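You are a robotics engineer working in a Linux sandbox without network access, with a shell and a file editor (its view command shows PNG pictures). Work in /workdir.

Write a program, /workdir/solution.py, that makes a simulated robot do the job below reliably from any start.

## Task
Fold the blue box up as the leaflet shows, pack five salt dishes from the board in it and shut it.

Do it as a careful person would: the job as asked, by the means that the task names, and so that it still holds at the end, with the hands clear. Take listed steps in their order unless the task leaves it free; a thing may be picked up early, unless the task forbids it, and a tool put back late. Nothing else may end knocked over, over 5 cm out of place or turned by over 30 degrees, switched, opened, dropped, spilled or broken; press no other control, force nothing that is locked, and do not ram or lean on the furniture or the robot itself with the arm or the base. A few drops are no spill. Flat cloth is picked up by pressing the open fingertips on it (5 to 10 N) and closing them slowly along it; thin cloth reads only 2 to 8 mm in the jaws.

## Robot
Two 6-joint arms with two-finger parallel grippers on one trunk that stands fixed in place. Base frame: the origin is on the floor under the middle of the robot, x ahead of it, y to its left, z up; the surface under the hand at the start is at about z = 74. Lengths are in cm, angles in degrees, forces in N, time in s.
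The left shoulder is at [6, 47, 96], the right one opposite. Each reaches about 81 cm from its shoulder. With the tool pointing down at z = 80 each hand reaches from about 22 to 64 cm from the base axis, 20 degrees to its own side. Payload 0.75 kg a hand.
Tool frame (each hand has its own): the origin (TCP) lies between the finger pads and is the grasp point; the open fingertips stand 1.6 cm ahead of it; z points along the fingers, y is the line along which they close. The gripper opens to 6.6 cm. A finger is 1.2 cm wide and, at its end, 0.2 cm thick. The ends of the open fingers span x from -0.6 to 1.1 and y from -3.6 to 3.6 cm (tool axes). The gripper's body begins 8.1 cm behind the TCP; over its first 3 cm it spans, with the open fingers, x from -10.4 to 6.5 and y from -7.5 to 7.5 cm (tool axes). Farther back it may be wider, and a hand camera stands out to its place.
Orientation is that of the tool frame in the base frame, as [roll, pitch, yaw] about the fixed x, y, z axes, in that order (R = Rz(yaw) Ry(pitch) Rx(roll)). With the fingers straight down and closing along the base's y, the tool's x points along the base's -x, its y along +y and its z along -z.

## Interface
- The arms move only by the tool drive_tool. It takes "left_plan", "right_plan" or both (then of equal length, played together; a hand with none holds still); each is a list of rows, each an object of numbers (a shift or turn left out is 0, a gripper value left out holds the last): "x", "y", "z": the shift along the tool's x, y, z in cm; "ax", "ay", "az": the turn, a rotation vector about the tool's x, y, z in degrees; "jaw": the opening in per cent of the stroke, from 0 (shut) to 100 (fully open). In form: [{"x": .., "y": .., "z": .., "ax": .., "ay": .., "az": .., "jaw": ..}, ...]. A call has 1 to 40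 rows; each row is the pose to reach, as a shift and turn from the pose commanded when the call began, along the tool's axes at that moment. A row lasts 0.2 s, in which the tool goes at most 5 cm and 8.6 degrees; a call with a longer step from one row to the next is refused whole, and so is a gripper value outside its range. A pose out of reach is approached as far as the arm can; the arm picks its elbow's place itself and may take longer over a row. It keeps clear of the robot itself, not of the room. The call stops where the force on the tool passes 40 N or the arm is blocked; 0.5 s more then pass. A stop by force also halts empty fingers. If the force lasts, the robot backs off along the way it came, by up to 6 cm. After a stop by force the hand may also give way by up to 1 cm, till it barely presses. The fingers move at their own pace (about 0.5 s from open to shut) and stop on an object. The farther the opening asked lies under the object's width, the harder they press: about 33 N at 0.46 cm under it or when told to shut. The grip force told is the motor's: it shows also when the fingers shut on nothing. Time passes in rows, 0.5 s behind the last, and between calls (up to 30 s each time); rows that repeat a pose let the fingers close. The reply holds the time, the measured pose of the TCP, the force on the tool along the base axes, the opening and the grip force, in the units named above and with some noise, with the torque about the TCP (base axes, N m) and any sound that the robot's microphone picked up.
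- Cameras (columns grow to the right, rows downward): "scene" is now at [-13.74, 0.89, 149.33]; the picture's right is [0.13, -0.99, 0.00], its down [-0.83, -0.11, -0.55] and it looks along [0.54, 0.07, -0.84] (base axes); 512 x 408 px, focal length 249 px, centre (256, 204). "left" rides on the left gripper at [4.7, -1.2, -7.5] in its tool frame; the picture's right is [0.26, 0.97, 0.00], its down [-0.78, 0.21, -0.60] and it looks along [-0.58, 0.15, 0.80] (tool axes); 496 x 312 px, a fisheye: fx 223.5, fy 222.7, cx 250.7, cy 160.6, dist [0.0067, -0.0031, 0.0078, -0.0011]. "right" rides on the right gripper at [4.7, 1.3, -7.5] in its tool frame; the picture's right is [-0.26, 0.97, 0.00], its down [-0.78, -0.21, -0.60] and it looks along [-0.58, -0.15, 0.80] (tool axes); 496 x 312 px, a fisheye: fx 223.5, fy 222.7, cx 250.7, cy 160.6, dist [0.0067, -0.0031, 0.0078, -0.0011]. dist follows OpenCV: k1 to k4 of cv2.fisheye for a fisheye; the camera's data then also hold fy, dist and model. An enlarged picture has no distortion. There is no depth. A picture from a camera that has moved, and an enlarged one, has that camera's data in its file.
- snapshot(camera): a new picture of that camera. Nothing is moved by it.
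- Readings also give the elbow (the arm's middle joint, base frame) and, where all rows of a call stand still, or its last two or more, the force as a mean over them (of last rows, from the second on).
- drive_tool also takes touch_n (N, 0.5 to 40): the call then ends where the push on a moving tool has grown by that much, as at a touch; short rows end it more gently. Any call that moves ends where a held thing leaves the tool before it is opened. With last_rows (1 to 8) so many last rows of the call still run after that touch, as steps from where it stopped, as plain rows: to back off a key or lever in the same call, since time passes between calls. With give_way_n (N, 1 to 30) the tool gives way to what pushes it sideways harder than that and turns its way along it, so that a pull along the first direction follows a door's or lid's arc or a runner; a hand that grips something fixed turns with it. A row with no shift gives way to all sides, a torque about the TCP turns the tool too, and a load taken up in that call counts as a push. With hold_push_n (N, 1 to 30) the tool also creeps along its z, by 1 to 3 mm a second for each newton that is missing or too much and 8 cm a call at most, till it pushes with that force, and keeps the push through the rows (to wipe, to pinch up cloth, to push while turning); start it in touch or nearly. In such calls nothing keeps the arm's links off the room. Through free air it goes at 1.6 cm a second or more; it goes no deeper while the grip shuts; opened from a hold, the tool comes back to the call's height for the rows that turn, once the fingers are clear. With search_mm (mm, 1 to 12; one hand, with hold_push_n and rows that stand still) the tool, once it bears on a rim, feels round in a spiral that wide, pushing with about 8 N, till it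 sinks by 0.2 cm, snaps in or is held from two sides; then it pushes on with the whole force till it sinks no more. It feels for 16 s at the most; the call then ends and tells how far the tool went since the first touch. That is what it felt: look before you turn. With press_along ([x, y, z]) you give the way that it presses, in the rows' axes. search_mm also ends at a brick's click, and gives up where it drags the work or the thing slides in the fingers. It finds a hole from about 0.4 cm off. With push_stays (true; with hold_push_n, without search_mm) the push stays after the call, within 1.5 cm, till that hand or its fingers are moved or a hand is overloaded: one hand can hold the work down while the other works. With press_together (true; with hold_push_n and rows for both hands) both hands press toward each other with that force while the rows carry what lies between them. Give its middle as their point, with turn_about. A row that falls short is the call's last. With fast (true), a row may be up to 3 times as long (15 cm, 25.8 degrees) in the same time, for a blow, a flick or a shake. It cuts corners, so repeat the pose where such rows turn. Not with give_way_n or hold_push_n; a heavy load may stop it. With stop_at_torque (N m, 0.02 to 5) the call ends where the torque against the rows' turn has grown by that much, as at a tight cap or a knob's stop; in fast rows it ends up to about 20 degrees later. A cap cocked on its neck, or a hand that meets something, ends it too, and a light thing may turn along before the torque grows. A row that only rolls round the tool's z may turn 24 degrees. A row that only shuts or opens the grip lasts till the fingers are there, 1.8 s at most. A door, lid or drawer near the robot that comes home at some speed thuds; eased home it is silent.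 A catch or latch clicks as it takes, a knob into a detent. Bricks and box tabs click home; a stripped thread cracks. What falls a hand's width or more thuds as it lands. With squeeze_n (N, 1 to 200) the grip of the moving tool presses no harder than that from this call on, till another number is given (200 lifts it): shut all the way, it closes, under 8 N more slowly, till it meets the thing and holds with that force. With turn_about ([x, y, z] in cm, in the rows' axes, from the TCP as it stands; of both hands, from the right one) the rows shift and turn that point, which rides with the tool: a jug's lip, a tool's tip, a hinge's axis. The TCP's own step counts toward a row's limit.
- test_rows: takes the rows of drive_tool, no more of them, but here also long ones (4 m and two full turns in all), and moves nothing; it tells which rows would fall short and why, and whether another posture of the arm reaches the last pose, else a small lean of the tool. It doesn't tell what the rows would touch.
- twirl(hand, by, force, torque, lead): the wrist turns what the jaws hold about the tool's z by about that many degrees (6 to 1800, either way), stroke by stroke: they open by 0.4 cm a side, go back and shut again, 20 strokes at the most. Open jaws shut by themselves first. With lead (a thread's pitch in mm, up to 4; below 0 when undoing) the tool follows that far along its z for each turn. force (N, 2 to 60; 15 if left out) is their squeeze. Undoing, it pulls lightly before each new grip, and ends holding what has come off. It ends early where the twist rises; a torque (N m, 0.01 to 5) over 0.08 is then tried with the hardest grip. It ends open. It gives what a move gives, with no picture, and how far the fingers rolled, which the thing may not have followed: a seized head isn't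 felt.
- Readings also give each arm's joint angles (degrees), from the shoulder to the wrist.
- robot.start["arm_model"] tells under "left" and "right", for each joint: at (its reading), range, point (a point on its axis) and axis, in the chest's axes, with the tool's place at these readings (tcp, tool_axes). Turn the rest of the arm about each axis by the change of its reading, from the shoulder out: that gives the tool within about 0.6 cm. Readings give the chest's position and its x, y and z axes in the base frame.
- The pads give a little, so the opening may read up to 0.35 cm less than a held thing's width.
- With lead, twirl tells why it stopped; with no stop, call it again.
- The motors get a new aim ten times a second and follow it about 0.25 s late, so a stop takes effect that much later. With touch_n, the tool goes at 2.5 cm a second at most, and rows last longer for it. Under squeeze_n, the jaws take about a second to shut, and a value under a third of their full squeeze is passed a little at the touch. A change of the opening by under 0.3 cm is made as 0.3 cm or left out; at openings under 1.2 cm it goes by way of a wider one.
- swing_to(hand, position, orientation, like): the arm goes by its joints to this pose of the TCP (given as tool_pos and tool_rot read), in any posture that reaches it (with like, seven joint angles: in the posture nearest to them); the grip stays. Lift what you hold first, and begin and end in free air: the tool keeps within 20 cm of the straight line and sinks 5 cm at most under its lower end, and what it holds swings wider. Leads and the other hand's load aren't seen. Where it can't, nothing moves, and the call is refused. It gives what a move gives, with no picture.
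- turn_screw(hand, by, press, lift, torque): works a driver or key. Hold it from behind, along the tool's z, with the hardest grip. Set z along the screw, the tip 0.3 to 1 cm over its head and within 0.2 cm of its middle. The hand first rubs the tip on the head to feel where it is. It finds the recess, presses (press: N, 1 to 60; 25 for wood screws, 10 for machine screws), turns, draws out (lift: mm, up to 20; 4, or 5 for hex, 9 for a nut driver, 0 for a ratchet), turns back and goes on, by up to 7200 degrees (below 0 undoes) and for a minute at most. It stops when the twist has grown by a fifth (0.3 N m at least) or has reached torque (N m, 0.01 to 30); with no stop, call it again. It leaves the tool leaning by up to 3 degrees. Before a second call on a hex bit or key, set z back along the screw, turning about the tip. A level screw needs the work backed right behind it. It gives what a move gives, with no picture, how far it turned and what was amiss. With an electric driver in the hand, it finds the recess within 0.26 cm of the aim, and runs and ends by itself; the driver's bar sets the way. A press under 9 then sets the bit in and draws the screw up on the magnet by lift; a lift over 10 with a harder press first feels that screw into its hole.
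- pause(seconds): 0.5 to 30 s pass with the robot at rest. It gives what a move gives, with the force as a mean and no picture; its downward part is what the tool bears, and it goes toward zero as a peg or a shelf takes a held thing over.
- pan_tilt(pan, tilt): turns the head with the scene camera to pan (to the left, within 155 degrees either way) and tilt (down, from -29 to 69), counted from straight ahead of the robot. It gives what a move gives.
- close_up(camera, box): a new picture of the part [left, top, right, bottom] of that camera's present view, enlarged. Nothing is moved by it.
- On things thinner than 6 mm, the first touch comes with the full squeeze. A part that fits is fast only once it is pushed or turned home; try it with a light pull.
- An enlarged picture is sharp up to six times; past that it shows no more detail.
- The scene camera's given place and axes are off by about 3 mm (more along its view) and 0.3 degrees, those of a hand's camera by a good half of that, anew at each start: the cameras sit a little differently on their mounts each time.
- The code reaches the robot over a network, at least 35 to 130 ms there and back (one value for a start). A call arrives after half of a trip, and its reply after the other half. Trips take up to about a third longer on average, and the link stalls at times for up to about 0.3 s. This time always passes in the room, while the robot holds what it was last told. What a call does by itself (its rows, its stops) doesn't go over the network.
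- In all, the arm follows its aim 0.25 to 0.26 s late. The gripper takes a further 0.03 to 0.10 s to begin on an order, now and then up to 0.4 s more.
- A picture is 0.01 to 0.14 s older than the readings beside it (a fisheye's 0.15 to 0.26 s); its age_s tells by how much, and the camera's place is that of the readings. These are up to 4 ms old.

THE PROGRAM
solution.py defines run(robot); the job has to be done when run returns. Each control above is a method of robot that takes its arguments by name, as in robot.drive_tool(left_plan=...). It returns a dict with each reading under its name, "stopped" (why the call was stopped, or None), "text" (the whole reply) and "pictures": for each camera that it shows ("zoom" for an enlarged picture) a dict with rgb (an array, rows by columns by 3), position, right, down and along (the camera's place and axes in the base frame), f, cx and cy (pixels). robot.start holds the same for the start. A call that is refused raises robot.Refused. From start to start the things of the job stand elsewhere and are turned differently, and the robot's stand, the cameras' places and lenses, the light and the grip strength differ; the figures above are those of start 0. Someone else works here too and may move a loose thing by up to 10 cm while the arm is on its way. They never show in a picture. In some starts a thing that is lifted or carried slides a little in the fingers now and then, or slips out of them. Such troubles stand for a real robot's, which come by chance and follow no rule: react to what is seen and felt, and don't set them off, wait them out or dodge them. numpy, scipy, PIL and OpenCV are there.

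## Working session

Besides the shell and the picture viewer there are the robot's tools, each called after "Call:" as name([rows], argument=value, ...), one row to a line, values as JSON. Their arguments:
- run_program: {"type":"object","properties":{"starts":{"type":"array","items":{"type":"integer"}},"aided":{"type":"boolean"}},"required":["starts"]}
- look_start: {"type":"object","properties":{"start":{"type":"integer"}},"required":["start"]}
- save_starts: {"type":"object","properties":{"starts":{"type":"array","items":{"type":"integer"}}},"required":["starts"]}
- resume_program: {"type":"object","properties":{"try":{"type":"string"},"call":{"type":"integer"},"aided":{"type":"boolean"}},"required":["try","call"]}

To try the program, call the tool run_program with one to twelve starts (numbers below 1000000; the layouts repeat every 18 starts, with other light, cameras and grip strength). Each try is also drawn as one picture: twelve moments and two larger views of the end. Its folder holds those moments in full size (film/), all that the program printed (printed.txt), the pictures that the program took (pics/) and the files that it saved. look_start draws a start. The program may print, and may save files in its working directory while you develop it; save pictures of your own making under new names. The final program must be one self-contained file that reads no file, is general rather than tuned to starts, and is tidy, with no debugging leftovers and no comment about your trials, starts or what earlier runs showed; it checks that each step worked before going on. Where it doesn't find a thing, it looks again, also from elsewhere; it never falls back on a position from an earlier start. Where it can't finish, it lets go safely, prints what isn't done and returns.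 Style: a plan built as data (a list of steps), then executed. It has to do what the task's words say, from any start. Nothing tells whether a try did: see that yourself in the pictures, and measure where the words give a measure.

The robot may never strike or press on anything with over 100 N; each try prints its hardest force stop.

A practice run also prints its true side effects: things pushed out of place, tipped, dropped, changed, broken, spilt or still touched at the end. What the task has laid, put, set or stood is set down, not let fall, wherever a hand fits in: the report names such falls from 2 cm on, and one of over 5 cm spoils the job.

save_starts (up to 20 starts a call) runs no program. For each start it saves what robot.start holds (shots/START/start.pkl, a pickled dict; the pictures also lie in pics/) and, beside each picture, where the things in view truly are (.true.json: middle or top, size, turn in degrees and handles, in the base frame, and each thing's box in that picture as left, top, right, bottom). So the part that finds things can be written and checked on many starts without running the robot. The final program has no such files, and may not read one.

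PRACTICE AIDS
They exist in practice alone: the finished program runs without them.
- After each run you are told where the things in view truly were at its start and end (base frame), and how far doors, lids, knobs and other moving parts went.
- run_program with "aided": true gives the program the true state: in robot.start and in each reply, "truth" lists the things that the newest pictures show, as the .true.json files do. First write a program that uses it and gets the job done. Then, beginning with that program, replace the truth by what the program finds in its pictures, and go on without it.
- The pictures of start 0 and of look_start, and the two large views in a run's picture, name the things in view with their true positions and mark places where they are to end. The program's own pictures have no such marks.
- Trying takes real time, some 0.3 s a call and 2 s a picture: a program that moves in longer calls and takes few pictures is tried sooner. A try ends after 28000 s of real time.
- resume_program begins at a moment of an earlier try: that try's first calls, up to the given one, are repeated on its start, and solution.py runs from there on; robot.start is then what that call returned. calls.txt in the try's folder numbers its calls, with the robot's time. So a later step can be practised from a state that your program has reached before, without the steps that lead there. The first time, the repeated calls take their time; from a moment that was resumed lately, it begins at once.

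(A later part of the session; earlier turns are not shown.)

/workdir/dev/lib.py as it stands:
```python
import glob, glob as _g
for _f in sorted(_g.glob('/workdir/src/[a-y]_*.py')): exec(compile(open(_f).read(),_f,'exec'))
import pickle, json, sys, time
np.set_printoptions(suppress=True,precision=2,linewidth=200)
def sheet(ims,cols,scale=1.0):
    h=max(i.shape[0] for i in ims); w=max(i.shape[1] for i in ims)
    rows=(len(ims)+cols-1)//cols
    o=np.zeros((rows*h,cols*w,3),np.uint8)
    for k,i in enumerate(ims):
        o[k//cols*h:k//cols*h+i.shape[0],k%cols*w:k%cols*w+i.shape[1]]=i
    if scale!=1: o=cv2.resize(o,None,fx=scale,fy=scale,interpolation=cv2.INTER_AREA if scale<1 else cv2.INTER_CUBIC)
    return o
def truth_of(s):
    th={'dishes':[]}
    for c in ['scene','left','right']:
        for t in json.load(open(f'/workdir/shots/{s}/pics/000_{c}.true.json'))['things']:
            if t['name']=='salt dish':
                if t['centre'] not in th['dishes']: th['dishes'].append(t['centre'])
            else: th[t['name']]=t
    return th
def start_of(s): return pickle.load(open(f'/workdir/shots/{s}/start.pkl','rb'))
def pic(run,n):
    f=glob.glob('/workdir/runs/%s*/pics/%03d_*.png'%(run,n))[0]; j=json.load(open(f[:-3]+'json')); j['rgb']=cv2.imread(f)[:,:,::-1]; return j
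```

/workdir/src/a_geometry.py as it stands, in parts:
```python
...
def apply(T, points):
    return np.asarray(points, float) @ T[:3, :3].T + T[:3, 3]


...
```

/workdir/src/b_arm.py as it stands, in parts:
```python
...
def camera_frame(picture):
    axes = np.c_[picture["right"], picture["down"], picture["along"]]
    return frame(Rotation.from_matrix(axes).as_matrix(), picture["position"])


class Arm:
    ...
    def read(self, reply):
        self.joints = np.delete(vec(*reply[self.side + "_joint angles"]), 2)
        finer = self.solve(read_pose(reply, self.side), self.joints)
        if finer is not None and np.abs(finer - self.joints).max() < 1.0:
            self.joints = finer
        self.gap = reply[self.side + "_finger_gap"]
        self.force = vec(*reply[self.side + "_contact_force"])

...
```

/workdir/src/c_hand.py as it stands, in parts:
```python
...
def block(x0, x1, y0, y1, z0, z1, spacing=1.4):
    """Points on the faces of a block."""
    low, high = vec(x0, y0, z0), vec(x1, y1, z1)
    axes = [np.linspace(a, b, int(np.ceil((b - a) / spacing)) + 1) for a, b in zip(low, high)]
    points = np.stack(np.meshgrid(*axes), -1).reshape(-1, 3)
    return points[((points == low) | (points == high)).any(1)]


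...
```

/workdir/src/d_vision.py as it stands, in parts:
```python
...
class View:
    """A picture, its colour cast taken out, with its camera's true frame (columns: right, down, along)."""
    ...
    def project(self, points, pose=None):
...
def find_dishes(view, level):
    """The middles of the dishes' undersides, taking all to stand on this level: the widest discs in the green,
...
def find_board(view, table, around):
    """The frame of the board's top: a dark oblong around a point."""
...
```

Call:
run_program(starts=[0,22], aided=true)

```text
start 0: the program ran to its end; ended at 246 s after 170 calls; force stops 4, the hardest at 46 N; side effects: gift box is still touched; picture: runs/092_start0/film.png
truly, at the start (base frame, cm): blue box middle [29.3, -13.0, 74.1], turned -102.0 degrees; salt dish middle [41.1, 11.5, 76.4], turned -103.0 degrees; blue box inside top [29.5, -13.1, 74.3], turned -102.0 degrees; salt dish middle [31.0, 21.6, 76.4], turned -103.0 degrees; salt dish middle [46.6, 18.1, 76.4], turned -103.0 degrees; salt dish middle [33.3, 13.3, 76.4], turned -103.0 degrees; salt dish middle [38.8, 19.8, 76.4], turned -103.0 degrees; board middle [38.0, 16.1, 74.6], turned -103.0 degrees; blue box left side middle [32.3, 1.8, 74.1], turned to 0.0 degrees (shut 90.0, open 0.0); blue box left front ear middle [24.3, 3.4, 74.1], turned to 0.0 degrees (shut 90.0, open 0.0); blue box left back ear middle [40.2, 0.1, 74.1], turned to 0.0 degrees (shut 90.0, open 0.0); blue box front wall middle [21.3, -11.4, 74.1], turned to -0.0 degrees (shut 90.0, open 0.0); blue box wall top middle [19.1, -10.9, 74.1], turned to -0.0 degrees (shut 90.0, open 0.0); blue box inner wall middle [16.9, -10.5, 74.1], turned to -0.0 degrees (shut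 90.0, open 0.0); blue box back wall middle [37.2, -14.7, 74.1], turned to -0.0 degrees (shut 90.0, open 0.0); blue box left lid wing middle [47.8, -2.5, 74.1], turned to 0.0 degrees (shut 90.0, open 0.0)
truly, at the end (base frame, cm): blue box middle [33.2, -16.4, 74.1], turned -103.0 degrees; blue box inside top [33.3, -16.4, 74.3], turned -103.0 degrees; salt dish middle [31.0, 21.6, 76.4], turned -103.0 degrees; salt dish middle [46.6, 18.1, 76.4], turned -103.0 degrees; salt dish middle [33.3, 13.3, 76.4], turned -103.0 degrees; blue box right side middle [29.6, -31.1, 74.2], turned to 0.5 degrees (shut 90.0, open 0.0); blue box front wall middle [25.3, -14.5, 74.2], turned to 0.2 degrees (shut 90.0, open 0.0); blue box back wall middle [41.1, -18.3, 74.1], turned to 0.1 degrees (shut 90.0, open 0.0); blue box right back ear middle [37.5, -32.9, 74.2], turned to 0.3 degrees (shut 90.0, open 0.0); blue box right front ear middle [21.6, -29.1, 74.2], turned to 0.0 degrees (shut 90.0, open 0.0); blue box wall top middle [23.0, -14.0, 74.2], turned to -0.0 degrees (shut 90.0, open 0.0); blue box left side middle [36.7, -1.7, 74.2], turned to 0.2 degrees (shut 90.0, open 0.0); blue box inner wall middle [20.9, -13.4, 74.2], turned to -0.0 degrees (shut 90.0, open 0.0); blue box left front ear middle [28.7, 0.2, 74.2], turned to 0.1 degrees (shut 90.0, open 0.0); blue box left back ear middle [44.5, -3.6, 74.2], turned to 0.3 degrees (shut 90.0, open 0.0); blue box right lid wing middle [45.4, -33.8, 74.2], turned to 0.1 degrees (shut 90.0, open 0.0)
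truly, parts that move: blue box left side turns from 90 (shut) to 0 (open) degrees: 0 at the start, 0 to 0.2 on the way, 0.2 at the end; blue box left front ear turns from 90 (shut) to 0 (open) degrees: 0 at the start, 0 to 0.1 on the way, 0.1 at the end; blue box left back ear turns from 90 (shut) to 0 (open) degrees: 0 at the start, 0 to 0.3 on the way, 0.3 at the end; blue box front wall turns from 90 (shut) to 0 (open) degrees: -0 at the start, -0 to 0.3 on the way, 0.2 at the end; blue box wall top turns from 90 (shut) to 0 (open) degrees: -0 at the start, -0 to -0 on the way, -0 at the end; blue box inner wall turns from 90 (shut) to 0 (open) degrees: -0 at the start, -0 to -0 on the way, -0 at the end; blue box back wall turns from 90 (shut) to 0 (open) degrees: -0 at the start, -0 to 0.1 on the way, 0.1 at the end; blue box left lid wing turns from 90 (shut) to 0 (open) degrees: 0 at the start, 0 to 0 on the way, 0 at the end

start 22: the program ran to its end; ended at 209 s after 156 calls; force stops 0; side effects: gift box is still touched; picture: runs/092_start22/film.png
truly, at the start (base frame, cm): blue box middle [42.7, -26.0, 74.1], turned -77.0 degrees; salt dish middle [62.4, 6.3, 76.4], turned -91.0 degrees; blue box inside top [42.9, -25.9, 74.3], turned -77.0 degrees; salt dish middle [46.4, 6.6, 76.4], turned -91.0 degrees; salt dish middle [58.2, -1.2, 76.4], turned -91.0 degrees; salt dish middle [54.4, 6.4, 76.4], turned -91.0 degrees; salt dish middle [50.2, -1.1, 76.4], turned -91.0 degrees; blue box back wall middle [50.7, -24.2, 74.1], turned to -0.0 degrees (shut 90.0, open 0.0); blue box right side middle [46.1, -40.7, 74.1], turned to 0.0 degrees (shut 90.0, open 0.0); blue box right back ear middle [53.9, -38.9, 74.1],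 turned to 0.0 degrees (shut 90.0, open 0.0); blue box front wall middle [34.8, -27.8, 74.1], turned to -0.0 degrees (shut 90.0, open 0.0); blue box right front ear middle [38.0, -42.5, 74.1], turned to 0.0 degrees (shut 90.0, open 0.0); blue box wall top middle [32.6, -28.3, 74.1], turned to -0.0 degrees (shut 90.0, open 0.0); blue box lid middle [58.1, -22.5, 74.1], turned to -0.0 degrees (shut 90.0, open 0.0); blue box right lid wing middle [61.5, -36.2, 74.1], turned to 0.0 degrees (shut 90.0, open 0.0); blue box inner wall middle [30.4, -28.8, 74.1], turned to 0.0 degrees (shut 90.0, open 0.0)
truly, at the end (base frame, cm): blue box middle [33.3, -25.8, 74.1], turned -74.0 degrees; salt dish middle [62.4, 6.3, 76.4], turned -91.0 degrees; blue box inside top [33.5, -25.8, 74.3], turned -74.0 degrees; salt dish middle [46.4, 6.6, 76.4], turned -91.0 degrees; salt dish middle [58.2, -1.2, 76.4], turned -91.0 degrees; salt dish middle [54.4, 6.4, 76.4], turned -91.0 degrees; salt dish middle [50.2, -1.1, 76.4], turned -91.0 degrees; blue box right side middle [37.4, -40.4, 74.2], turned to 0.9 degrees (shut 90.0, open 0.0); blue box left side middle [29.2, -11.2, 74.1], turned to 0.1 degrees (shut 90.0, open 0.0); blue box right back ear middle [45.1, -38.2, 74.2], turned to 0.2 degrees (shut 90.0, open 0.0); blue box right front ear middle [29.4, -42.6, 74.2], turned to -0.0 degrees (shut 90.0, open 0.0); blue box left back ear middle [37.0, -9.1, 74.2], turned to 0.1 degrees (shut 90.0, open 0.0); blue box left front ear middle [21.3, -13.5, 74.2], turned to -0.0 degrees (shut 90.0, open 0.0); blue box back wall middle [41.1, -23.6, 74.1], turned to 0.1 degrees (shut 90.0, open 0.0); blue box front wall middle [25.5, -28.0, 74.2], turned to 0.0 degrees (shut 90.0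, open 0.0); blue box wall top middle [23.3, -28.6, 74.2], turned to -0.0 degrees (shut 90.0, open 0.0)
truly, parts that move: blue box back wall turns from 90 (shut) to 0 (open) degrees: -0 at the start, -0 to 0.1 on the way, 0.1 at the end; blue box right side turns from 90 (shut) to 0 (open) degrees: 0 at the start, 0 to 15.9 on the way, 0.9 at the end; blue box right back ear turns from 90 (shut) to 0 (open) degrees: 0 at the start, 0 to 0.2 on the way, 0.2 at the end; blue box front wall turns from 90 (shut) to 0 (open) degrees: -0 at the start, -0 to -0 on the way, 0 at the end; blue box right front ear turns from 90 (shut) to 0 (open) degrees: 0 at the start, 0 to 0 on the way, -0 at the end; blue box wall top turns from 90 (shut) to 0 (open) degrees: -0 at the start, -0 to -0 on the way, -0 at the end; blue box lid turns from 90 (shut) to 0 (open) degrees: -0 at the start, -0 to -0 on the way, 0 at the end; blue box right lid wing turns from 90 (shut) to 0 (open) degrees: 0 at the start, 0 to 0 on the way, 0 at the end
```

```bash
cd /workdir; cat runs/092*/log.txt | grep -v "^  \["; cat > /tmp/a.py <<'E'
exec(open('/workdir/dev/lib.py').read())
ims=[]
for run in ('090_start21','090_start28','090_start16'):
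    p=pic(run,48); v=View(p,camera_frame(p)); L=find_dishes(v,75.4); B=find_board(v,74.2,np.median(L,0))
    im=np.ascontiguousarray(v.rgb[:,:,::-1])
    for u in v.project(apply(B,block(-8,8,-12.5,12.5,0,0,30))): cv2.circle(im,tuple(u.astype(int)),3,(0,0,255),-1)
    ims.append(im)
cv2.imwrite('/workdir/v/a.png',sheet(ims,3))
E
python3 /tmp/a.py
```

```text
   box (29.7 -12.8 -12) board [38. 16.] 76.0 leaflet [ 65.  -12.5] -14.0 5
flat 64 (33.9 -16.8 -13)
b10 p3.5 d1.5 land -0.09 [-16.93  -0.01] [ -7. -17.   4.] [-16.89   0.56] rs 9
b10 p3.5 d3.0 land -0.12 [-16.94  -0.07] [ -4. -11.   8.] [-16.87   0.52] rs 9
b10 p2.5 d2.0 land -0.10 [-16.92  -0.12] [ -4. -13.   7.] [-16.88   0.49] rs 8
b10 p5.0 d2.0 land -0.12 [-16.9   -0.09] [ -6. -20.   6.] [-16.87   0.46] rs 8
b10 p3.5 d0.0 land -0.17 [-16.86  -0.1 ] [ -2. -16.   9.] [-16.83   0.55] rs 9
  NOTE 115 r5 r force
  NOTE 117 r10 r force
  NOTE 119 r18 r force
b20 p3.5 blocked
b20 p3.5 d3.0 land -0.16 [-17.58  -0.05] [-11. -29.  23.] [-16.92   0.5 ] rs 8
  NOTE 134 r5 r force
b20 p2.5 d2.0 land -0.16 [-17.37  -0.05] [ -8. -28.  20.] [-16.83   0.49] rs 8
b20 p5.0 d2.0 land -0.10 [-16.89  -0.04] [ -7. -23.  12.] [-16.84   0.54] rs 8
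b20 p3.5 d0.0 land -0.15 [-16.88  -0.06] [ -9. -15.   6.] [-16.82   0.52] rs 9
b15 p3.5 d2.0 land -0.08 [-16.9   -0.09] [ -6. -19.   7.] [-16.29   0.92] rs 0
20 0.5 [-16.13   1.4 ] [ -3.  -2. -11.]
28 0.5 [-16.05   1.81] [ -3.  -1. -10.]
36 0.5 [-15.94   2.26] [ -2.  -3. -11.]
44 0.5 [-15.69   2.69] [ -4.  -2. -11.]
   box (42.7 -26.1 13) board [52.5  2.5] 88.0 leaflet [ 72. -19.] -6.0 5
flat 56 (33.6 -26.2 16)
b10 p3.5 d1.5 land -0.11 [-16.89  -0.02] [ 14. -12. -10.] [-16.8   0.7] rs 11
b10 p3.5 d3.0 land -0.13 [-16.84  -0.07] [  8. -10.  -8.] [-16.79   0.72] rs 12
b10 p2.5 d2.0 land -0.09 [-16.93  -0.06] [ 12. -10.  -7.] [-16.86   0.59] rs 10
b10 p5.0 d2.0 land -0.11 [-16.88  -0.07] [  6. -17.  -8.] [-16.81   0.75] rs 12
b10 p3.5 d0.0 land -0.10 [-16.89  -0.05] [  6. -13. -11.] [-16.81   0.73] rs 12
b20 p3.5 d1.5 land -0.05 [-16.87  -0.02] [ 13. -14.  -8.] [-16.76   0.83] rs 12
b20 p3.5 d3.0 land -0.12 [-16.89  -0.03] [ 14. -15.  -7.] [-16.83   0.69] rs 10
b20 p2.5 d2.0 land -0.09 [-16.85  -0.01] [ 11. -10. -11.] [-16.18   0.75] rs 0
b20 p5.0 d2.0 land -0.14 [-16.84   0.01] [ 12. -18. -10.] [-16.76   0.82] rs 13
b20 p3.5 d0.0 land -0.12 [-16.82   0.03] [ 12. -14. -10.] [-16.76   0.72] rs 11
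b15 p3.5 d2.0 land -0.11 [-16.83  -0.04] [ 13. -15.  -8.] [-16.78   0.69] rs 11
20 15.9 [-16.71   1.03] [  1. -10. -14.]
28 0.9 [-15.68   1.59] [ 12.   1. -11.]
36 0.9 [-15.54   2.01] [ 12.   1. -10.]
44 0.9 [-15.29   2.48] [  0.  -1. -11.]Traceback (most recent call last):
  File "/tmp/a.py", line 4, in <module>
    p=pic(run,48); v=View(p,camera_frame(p)); L=find_dishes(v,75.4); B=find_board(v,74.2,np.median(L,0))
  File "<string>", line 23, in pic
IndexError: list index out of range
```

```bash
cd /workdir; ls; wc -l src/*; ls dev; cat solution.py | head -80
```

```text
dev
log.txt
old
pics
runs
shots
solution.py
src
start0
v
   100 src/a_geometry.py
   144 src/b_arm.py
   117 src/c_box.py
    62 src/c_hand.py
   299 src/d_vision.py
   136 src/d_with_track.py
   157 src/e_rig.py
    86 src/e_watch.py
   192 src/f_bench.py
   156 src/f_survey.py
   469 src/g_folds.py
   104 src/h_pack.py
   119 src/i_plan.py
  2141 total
__pycache__
all.py
base0.py
cal1.py
cal2.py
clutter.pkl
conv.py
data.py
ed.py
ev.py
fake.py
finders.py
fr.py
fr2.py
fr3.py
full.py
h2.py
harness.py
kin.py
kp.py
layouts.pkl
lib.py
log.py
maps.py
old_kink.py
sheet.py
show.py
steps1.py
steps2.py
t1.py
t2.py
t3.py
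timing.py
tools.py
why.py
x1.py
x2.py
x_rig.py
import sys; sys.path.insert(0,'/workdir/dev')
from h2 import *
def run(robot):
    g=fresh(robot); g.record=False; g.find_blank_and_calibrate(); g.survey(); g.bring_to(FLAT_PLACE,2.0); g.save('flat'); print('flat',g.robot.n,where(g))
    name='right side'
    def mk(bank,x=0):
        R=g.box.hand(0,0,bank)
        def way(angle,off,level,up=0.0,push=0.0,down=0.0):
            box=g.box.folded({name:angle}); panel=box.frames()[name]
            point=apply(panel,(x,-SIDE_TOP-off,level))+up*Z_AXIS
            return Way(frame(R,point+R[:,1]*STROKE/2),STROKE,push*panel[:3,1]-down*Z_AXIS,box)
        return way
    w=mk(20); g.hold_for('right',Stroke([w(0,1,0.1)],[w(0,0,0.1),mk(10,3)(0,0,0.1)],[],(name,)),g.floor_spots('left',(0,),2.0))
    g.travel('right',g.above(w(0,1,0.1)))
    def tipy():
        a=g.arms['right']; return apply(inverse(g.box.pose)@a.tip(),(0,-STROKE/2,0))[1:]
    def rs():
        g.robot.T={}; g.zoom(g.box.at(0,-15,0)[None],14); return true_angles(g.robot.T).get(name,-9)
    L=[(b,p,d,x) for b in (10,20) for p,d,x in ((3.5,1.5,0),(3.5,3,3),(2.5,2,0),(5,2,3),(3.5,0,0))]+[(15,3.5,2,0)]
    for k,(bank,push,down,x) in enumerate(L):
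            g.look(); way=mk(bank,x); lv=0.2*sind(bank)
            try:
                g.go('right',[way(0,0.5,lv,0.7)],settle=1)
                landed=g.go('right',[way(0,0.5,lv),way(0,0.5,lv,down=5)],speed=2,mode=PRESSING)[2]; lv+=landed+0.02
                g.go('right',[way(0,0.5,lv,down=down),way(0,0,lv,down=down),way(0,-0.05,lv,push=push,down=down)],speed=1,mode=PRESSING); t=tipy(); F=g.arms['right'].force@g.box.pose[:3,:3]
                g.go('right',[way(a,-0.08,lv,push=push) for a in (3,6,9,12)],speed=1,mode=PRESSING); t2=tipy()
                print('b%d p%.1f d%.1f land %.2f'%(bank,push,down,landed),t,F.round(),t2,'rs %.0f'%rs())
                if k==len(L)-1:
                    for a in (20,28,36,44): g.go('right',[way(a-4,-0.1,lv,push=push),way(a,-0.1,lv,push=push)],speed=1,mode=PRESSING); print(a,rs(),tipy(),g.arms['right'].force.round())
                else: g.go('right',[way(12,0,lv),way(12,0.8,lv)],speed=4,mode=PRESSING)
            except Blocked as e: print('b%d p%.1f'%(bank,push),'blocked'); g.retreat('right')
```

```bash
cd /workdir; cat src/a_geometry.py src/b_arm.py src/c_box.py src/c_hand.py
```

```text
import re
from collections import namedtuple
from itertools import product

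import cv2
import numpy as np
from scipy.ndimage import binary_fill_holes, map_coordinates
from scipy.optimize import least_squares
from scipy.spatial import ConvexHull, cKDTree
from scipy.spatial.distance import cdist
from scipy.spatial.transform import Rotation


class Trouble(Exception):
    """A step did not work and cannot be put right."""


# ---------------------------------------------------------------- geometry (cm, degrees)

X_AXIS, Y_AXIS, Z_AXIS = np.eye(3)


def vec(*values):
    return np.array(values, float)


def unit(v):
    return v / np.maximum(np.linalg.norm(v, axis=-1, keepdims=True), 1e-12)


def sind(a):
    return np.sin(np.radians(a))


def cosd(a):
    return np.cos(np.radians(a))


def wrap(a):
    return (a + 180.0) % 360.0 - 180.0


def rot(rotvec):
    return cv2.Rodrigues(np.radians(np.asarray(rotvec, float)))[0]


def rotvec(R):
    return Rotation.from_matrix(R).as_rotvec(degrees=True)


def rot_y(a):
    c, s = cosd(a), sind(a)
    return np.array([[c, 0, s], [0, 1, 0], [-s, 0, c]])


def rot_z(a):
    c, s = cosd(a), sind(a)
    return np.array([[c, -s, 0], [s, c, 0], [0, 0, 1]])


def frame(R=np.eye(3), p=(0, 0, 0)):
    T = np.eye(4)
    T[:3, :3], T[:3, 3] = R, p
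    return T


def shifted(T, by):
    return frame(T[:3, :3], T[:3, 3] + by)


def inverse(T):
    return frame(T[:3, :3].T, -T[:3, :3].T @ T[:3, 3])


def apply(T, points):
    return np.asarray(points, float) @ T[:3, :3].T + T[:3, 3]


def nudge(six):
    """A small shift and turn as a frame."""
    return frame(rot(six[3:]), six[:3])


def about(point, turn):
    """The frame that turns by a rotation vector about a point."""
    R = rot(turn)
    return frame(R, point - R @ point)


def blend(A, B, t):
    R = A[:3, :3] @ rot(t * rotvec(A[:3, :3].T @ B[:3, :3]))
    return frame(R, (1 - t) * A[:3, 3] + t * B[:3, 3])


def apart(A, B):
    """Distance and angle between two frames."""
    c = (np.trace(A[:3, :3].T @ B[:3, :3]) - 1) / 2
    return np.linalg.norm(A[:3, 3] - B[:3, 3]), np.degrees(np.arccos(np.clip(c, -1, 1)))


# ---------------------------------------------------------------- the arms

SIDES = ("left", "right")
SIGN = {"left": 1, "right": -1}
UPPER_ARM, FOREARM, WRIST_TO_TCP = vec(6, 0, 30), 30.0, 19.97
JOINT_LOW, JOINT_HIGH = vec(-172, -100, 6, -172, -100, -172), vec(172, 68, 172, 172, 122, 172)
TIP = frame(p=(0.25, 0, 1.6))       # midway between the fingertips, in the tool frame
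STROKE = 6.6
STICTION = vec(0.14, 1.2, 0.4, 0.12, 0.27, 0.15)        # by how much a moving joint trails its aim
STIFFNESS = vec(75, 460, 400, 135, 65, 18)              # of the joints, N cm per degree


def read_pose(reply, side):
    R = Rotation.from_euler("xyz", reply[side + "_tool_rot"], degrees=True).as_matrix()
    return frame(R, reply[side + "_tool_pos"])


def camera_frame(picture):
    axes = np.c_[picture["right"], picture["down"], picture["along"]]
    return frame(Rotation.from_matrix(axes).as_matrix(), picture["position"])


class Arm:
    """One arm: its kinematics, what it was last told, and the errors of its readings."""

    def __init__(self, side, start):
        self.side, self.spin = side, -SIGN[side]
        self.shoulder = vec(*start["arm_model"][side]["point"][1]) + np.round(start["chest position"], 1)
        self.command = read_pose(start, side)
        self.camera = inverse(self.command) @ camera_frame(start["pictures"][side])
        self.offset = np.zeros(6)       # true joint angles less the readings
        self.mount = np.zeros(6)        # true place of the hand camera on its mount
        self.bias = np.zeros(6)         # further lead that the joints need, whichever way they move
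        self.drag = np.zeros(6)         # and the part of it that changes with the way
        self.sense = np.zeros(6)        # the way each joint moved last
        self.read(start)
        self.goal = self.joints         # the readings it was last sent to
        self.push = np.zeros(3)         # the force it was last told to exert
        self.opening = self.gap         # the opening it was last told

    def read(self, reply):
        self.joints = np.delete(vec(*reply[self.side + "_joint angles"]), 2)
        finer = self.solve(read_pose(reply, self.side), self.joints)
        if finer is not None and np.abs(finer - self.joints).max() < 1.0:
            self.joints = finer
        self.gap = reply[self.side + "_finger_gap"]
        self.force = vec(*reply[self.side + "_contact_force"])

    def links(self, q):
        """Elbow, wrist and tool frame at joint angles q."""
        R = rot_z(self.spin * q[0]) @ rot_y(q[1])
        elbow = self.shoulder + R @ UPPER_ARM
        R = R @ rot_y(q[2]) @ rot_z(self.spin * q[3])
        wrist = elbow + FOREARM * R[:, 2]
        R = R @ rot_y(q[4]) @ rot_z(self.spin * q[5])
        return elbow, wrist, frame(R, wrist + WRIST_TO_TCP * R[:, 2])

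    def tool(self, q):
        return self.links(q)[2]

    def solve(self, T, near=None):
        """Joint angles for a tool frame, or None where it is out of reach."""
        w = T[:3, 3] - WRIST_TO_TCP * T[:3, 2] - self.shoulder
        a, b, d = np.linalg.norm(UPPER_ARM), FOREARM, np.linalg.norm(w)
        if not abs(a - b) < d < a + b:
            return None
        heading, crank = np.degrees(np.arctan2(w[1], w[0])), np.degrees(np.arctan2(UPPER_ARM[0], UPPER_ARM[2]))
        lift = np.degrees(np.arctan2(np.hypot(w[0], w[1]), w[2]) - np.arccos((a * a + d * d - b * b) / (2 * a * d))) - crank
        bend = 180 - np.degrees(np.arccos((a * a + b * b - d * d) / (2 * a * b))) + crank
        M = (rot_z(heading) @ rot_y(lift + bend)).T @ T[:3, :3]
        roll, pitch, twist = np.degrees([np.arctan2(M[1, 2], M[0, 2]), np.arccos(np.clip(M[2, 2], -1, 1)),
                                         np.arctan2(M[2, 1], -M[2, 0])])
        if near is not None and abs(wrap(self.spin * roll - near[3])) > 90:
            roll, pitch, twist = roll + 180, -pitch, twist + 180
        return vec(self.spin * heading, lift, bend, wrap(self.spin * roll), pitch, wrap(self.spin * twist))

    def tip(self, q=None):
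        """The true frame of the fingertips."""
        return self.tool((self.joints if q is None else q) + self.offset) @ TIP

    def joints_for(self, tip, near=None):
        """The readings at which the fingertips truly are in this frame."""
        q = self.solve(tip @ inverse(TIP), near)
        return None if q is None else q - self.offset

    def eye(self, q):
        """The true frame of the hand camera at the readings q."""
        return self.tool(q + self.offset) @ self.camera @ nudge(self.mount)

    def limbs(self, q):
        """Points along the forearm."""
        elbow, wrist, _ = self.links(q)
        return np.linspace(wrist, elbow, 9)

    def ease(self, q):
        """How far the arm is from its limits and its singular postures; 0 at the limit, 1 or more when at ease."""
        span = np.linalg.norm(self.links(q)[1] - self.shoulder)
        return min((59 - span) / 2, (span - 18) / 4, (q[4] - 10) / 6, (q - JOINT_LOW).min() / 4,
                   (JOINT_HIGH - q).min() / 4)

    def resign(self):
        """Take the present posture as the one that was asked for."""
        self.command, self.sense = self.tool(self.joints), np.zeros(6)

    def give(self, q, force):
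        """By how much the aims must lead for the fingertips to push with this force."""
        if not np.any(force):
            return np.zeros(6)
        slope = np.array([self.tip(q + d)[:3, 3] - self.tip(q - d)[:3, 3] for d in 0.5 * np.eye(6)])
        return np.degrees(slope @ force) / STIFFNESS

    def lead(self, q):
        """By how much the aims must lead against friction and sag; the shoulder's share grows with the reach."""
        reach = np.linalg.norm((self.links(q)[1] - self.shoulder)[:2]) - 45
        shoulder = (0.019 * self.sense[1] - 0.027) * reach - 0.35
        return self.sense * (STICTION + self.drag) + self.bias + vec(0, shoulder, 0, 0, 0, 0)

    def aims(self, path, forces):
        """Motor aims along a path of readings."""
        aims, turned = [], self.joints
        for q, force in zip(path, forces):
            step = q - turned
            moves = (step * self.sense > 0) | (np.abs(step) > 0.08)
            self.sense = np.where(moves, np.sign(step), self.sense)
            turned = np.where(moves, q, turned)
            aims.append(q + self.lead(q) + self.give(q, force))
        self.goal = path[-1]
        return aims

    def learn(self, before, joints):
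        """Take up what is left between goal and reading, in the given joints."""
        left = np.clip(self.goal - self.joints, -1.0, 1.0)
        telling = (np.abs(self.joints - before) > 0.1) | (left * self.sense > 0)
        left = left * telling * joints
        self.bias += 0.5 * left
        self.drag = np.clip(self.drag + 0.2 * left * self.sense, -0.5 * STICTION, 0.5 * STICTION)


def hand(heading, lean=0.0, bank=0.0):
    """Fingers down, the hand camera looking toward `heading`; the fingertips lead that way by `lean`
    and to its left by `bank`."""
    return rot_z(heading) @ rot_y(-lean) @ rot((bank, 0, 0)) @ np.diag([-1.0, 1, -1])


# ---------------------------------------------------------------- the box
# Box axes: x from the front wall to the lid, y to the left, z up; the origin is on the table under the floor's middle.

CARD = 0.27
HALF_X, HALF_Y, WALL = 6.14, 13.15, 3.95
EAR_X, FRONT_EAR_END, BACK_EAR_END = 5.85, 10.78, 10.45
SIDE_TOP, TOP_END, INNER_END, TAB_END = 17.0, 10.7, 14.37, 14.67
LID_END, LID_Y, TUCK_END, WING_END = 21.25, 12.72, 24.35, 15.75
BEND_X = HALF_X + WALL


def mirrored(half):
    return half + [(x, -y) for x, y in reversed(half)]


def make_panels():
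    """name: (parent, point on the crease, axis of the fold, outline on the flat blank)"""
    panels = {
        "floor": (None, (0, 0), (0, 1), mirrored([(-HALF_X, HALF_Y), (HALF_X, HALF_Y)])),
        "front": ("floor", (-HALF_X, 0), (0, 1), mirrored([(-BEND_X, HALF_Y), (-HALF_X, HALF_Y)])),
        "top": ("front", (-BEND_X, 0), (0, 1), mirrored([(-TOP_END, 12.8), (-BEND_X, 12.8)])),
        "inner": ("top", (-TOP_END, 0), (0, 1), mirrored([(-INNER_END, 5.45), (-TAB_END, 5.6), (-TAB_END, 8.8),
                                                          (-INNER_END, 8.95), (-INNER_END, 12.5), (-TOP_END, 12.8)])),
        "back": ("floor", (HALF_X, 0), (0, -1), mirrored([(HALF_X, HALF_Y), (BEND_X, HALF_Y)])),
        "lid": ("back", (BEND_X, 0), (0, -1), mirrored([(BEND_X, LID_Y), (LID_END, LID_Y)])),
        "tuck": ("lid", (LID_END, 0), (0, -1), mirrored([(LID_END, 12.15), (TUCK_END, 11.0)])),
    }
    for side, s in SIGN.items():
        for name, parent, point, axis, outline in (
                ("side", "floor", (0, HALF_Y), (s, 0),
                 [(-EAR_X, HALF_Y), (-EAR_X, SIDE_TOP), (EAR_X, SIDE_TOP), (EAR_X, HALF_Y)]),
                ("front ear", side + " side", (-EAR_X, 15), (0, 1),
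                 [(-EAR_X, 13.45), (-FRONT_EAR_END, 13.45), (-FRONT_EAR_END, 15.8), (-8.95, 16.8), (-EAR_X, 16.8)]),
                ("back ear", side + " side", (EAR_X, 15), (0, -1),
                 [(EAR_X, 16.8), (8.5, 16.8), (BACK_EAR_END, 15.8), (BACK_EAR_END, 13.45), (EAR_X, 13.45)]),
                ("wing", "lid", (15, LID_Y), (s, 0),
                 [(10.65, LID_Y), (10.75, 13.3), (11.2, 13.95), (12.2, 14.8), (13.95, WING_END), (19.45, WING_END),
                  (20.6, LID_Y)])):
            panels[side + " " + name] = (parent, (point[0], s * point[1]), axis, [(x, s * y) for x, y in outline][::s])
    return panels


PANELS = make_panels()
CREASES = list(PANELS)[1:]
GRID = 20


def panel_masks():
    masks = np.zeros((len(PANELS), 44 * GRID, 38 * GRID), np.uint8)
    for mask, (_, _, _, outline) in zip(masks, PANELS.values()):
        corners = (np.array(outline) + (17, 19)) * GRID - 0.5
        cv2.fillPoly(mask, [np.round(corners[:, ::-1] * 16).astype(np.int32)], 1, shift=4)
    return masks.astype(bool)


PANEL_MASKS = panel_masks()


def on_panel(name, points):
    """Which of these points of the flat blank lie within a panel's outline."""
    mask = PANEL_MASKS[list(PANELS).index(name)]
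    cell = np.floor(np.clip((points[:, :2] + (17, 19)) * GRID, 0, np.array(mask.shape) - 1)).astype(int)
    return mask[cell[:, 0], cell[:, 1]]


def panel_points(name):
    """Points along a panel's outline and across its face."""
    corners = np.c_[PANELS[name][3], np.full(len(PANELS[name][3]), CARD / 2)]
    rim = [np.linspace(a, b, int(np.linalg.norm(b - a) / 0.7) + 1, endpoint=False)
           for a, b in zip(corners, np.roll(corners, -1, 0))]
    grid = np.array(list(product(np.arange(-15, 25, 1.3), np.arange(-16.9, 17, 1.3), [CARD / 2])))
    return np.concatenate(rim + [grid[on_panel(name, grid)]])


PANEL_POINTS = {name: panel_points(name) for name in PANELS}


class Box:
    """Where the box lies and how far each crease is folded."""

    def __init__(self, pose, angles=None):
        self.pose = pose
        self.angles = dict(angles or dict.fromkeys(CREASES, 0.0))

    def folded(self, angles):
        return Box(self.pose, {**self.angles, **angles})

    def frames(self):
        """For each panel, the frame that takes it from the flat blank to the room."""
        frames = {"floor": self.pose}
        for name in CREASES:
            parent, point, axis, _ = PANELS[name]
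            frames[name] = frames[parent] @ about(vec(*point, CARD / 2), self.angles[name] * vec(*axis, 0))
        return frames

    def stack(self):
        return np.array(list(self.frames().values()))

    def at(self, *point):
        return apply(self.pose, point)

    def hand(self, heading, lean=0.0, bank=0.0):
        return self.pose[:3, :3] @ hand(heading, lean, bank)

    def tipped(self, name, angle):
        """The box turned about one of the floor's creases, with that panel left lying on the table."""
        _, point, axis, _ = PANELS[name]
        turn = about(vec(*point, CARD / 2), -angle * vec(*axis, 0))
        return Box(self.pose @ turn, {**self.angles, name: angle})

    def points(self, skip=()):
        """Points of all panels, and which of them belong to the panels in `skip`."""
        frames = self.frames()
        return (np.concatenate([apply(frames[name], p) for name, p in PANEL_POINTS.items()]),
                np.concatenate([np.full(len(p), name in skip) for name, p in PANEL_POINTS.items()]))


# ---------------------------------------------------------------- the hand's shape, in the fingertips' frame

def finger_section(depth, count):
    """Points across the finger on the +y side, its inner face at y = 0."""
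    return [(x, y, -depth) for x in np.linspace(-0.5 - 0.37 * depth, 0.5 + 0.21 * depth, count)
            for y in (0.096 * depth, 0.15 + 0.42 * depth)]


def block(x0, x1, y0, y1, z0, z1, spacing=1.4):
    """Points on the faces of a block."""
    low, high = vec(x0, y0, z0), vec(x1, y1, z1)
    axes = [np.linspace(a, b, int(np.ceil((b - a) / spacing)) + 1) for a, b in zip(low, high)]
    points = np.stack(np.meshgrid(*axes), -1).reshape(-1, 3)
    return points[((points == low) | (points == high)).any(1)]


def planes(points):
    return np.unique(ConvexHull(points).equations.round(6), axis=0)


def outside(solid, points):
    """How far the points are at least from a convex solid; negative inside it."""
    return (points @ solid[:, :3].T + solid[:, 3]).max(1)


FINGER = np.concatenate([finger_section(depth, 7) for depth in np.arange(0, 7, 0.12)])
FINGER_COARSE = np.concatenate([finger_section(depth, 3) for depth in np.linspace(0, 8.8, 9)])
BODY_PARTS = [block(-4, 2.6, -7.5, 7.5, -11.4, -8.8), block(2.6, 6.2, -2.8, 2.8, -11, -8.6),
              block(-11.6, -2.5, -2.2, 2.2, -15.3, -11), block(-2.8, 2.8, -3.2, 3.2, -22, -11.4, 2.0)]
BODY = np.concatenate(BODY_PARTS)
FINGER_SOLID, BODY_SOLIDS = planes(FINGER_COARSE), [planes(part) for part in BODY_PARTS]
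LINK_RADIUS = 3.2


def finger(which, gap, points=FINGER):
    return (points + vec(0, gap / 2, 0)) * vec(1, which, 1)


def hand_points(gap):
    return np.r_[finger(1, gap, FINGER_COARSE), finger(-1, gap, FINGER_COARSE), BODY]


def hand_distance(pose, gap, points):
    """How far each point is from the fingers and from the rest of a hand."""
    local = apply(inverse(pose), points)
    body = np.min([outside(solid, local) for solid in BODY_SOLIDS], 0)
    local[:, 1] = np.abs(local[:, 1]) - gap / 2
    return outside(FINGER_SOLID, local), body


def touching(box, name, spot, R, which, gap, face=-1):
    """The frame of the fingertips at which one finger, its tip over a spot of a panel, just touches the panel's
    outer (-1) or inner (1) face. R is the hand's orientation in the room."""
    panel = box.frames()[name]
    local = inverse(panel) @ frame(R)
    local[:3, 3] = vec(*spot, 0) - local[:3, 1] * which * gap / 2
    points = apply(local, finger(which, gap))
    nearest = (face * points[on_panel(name, points), 2]).min()
    local[2, 3] += (1 + face) * CARD / 2 - face * nearest
    return panel @ local
```

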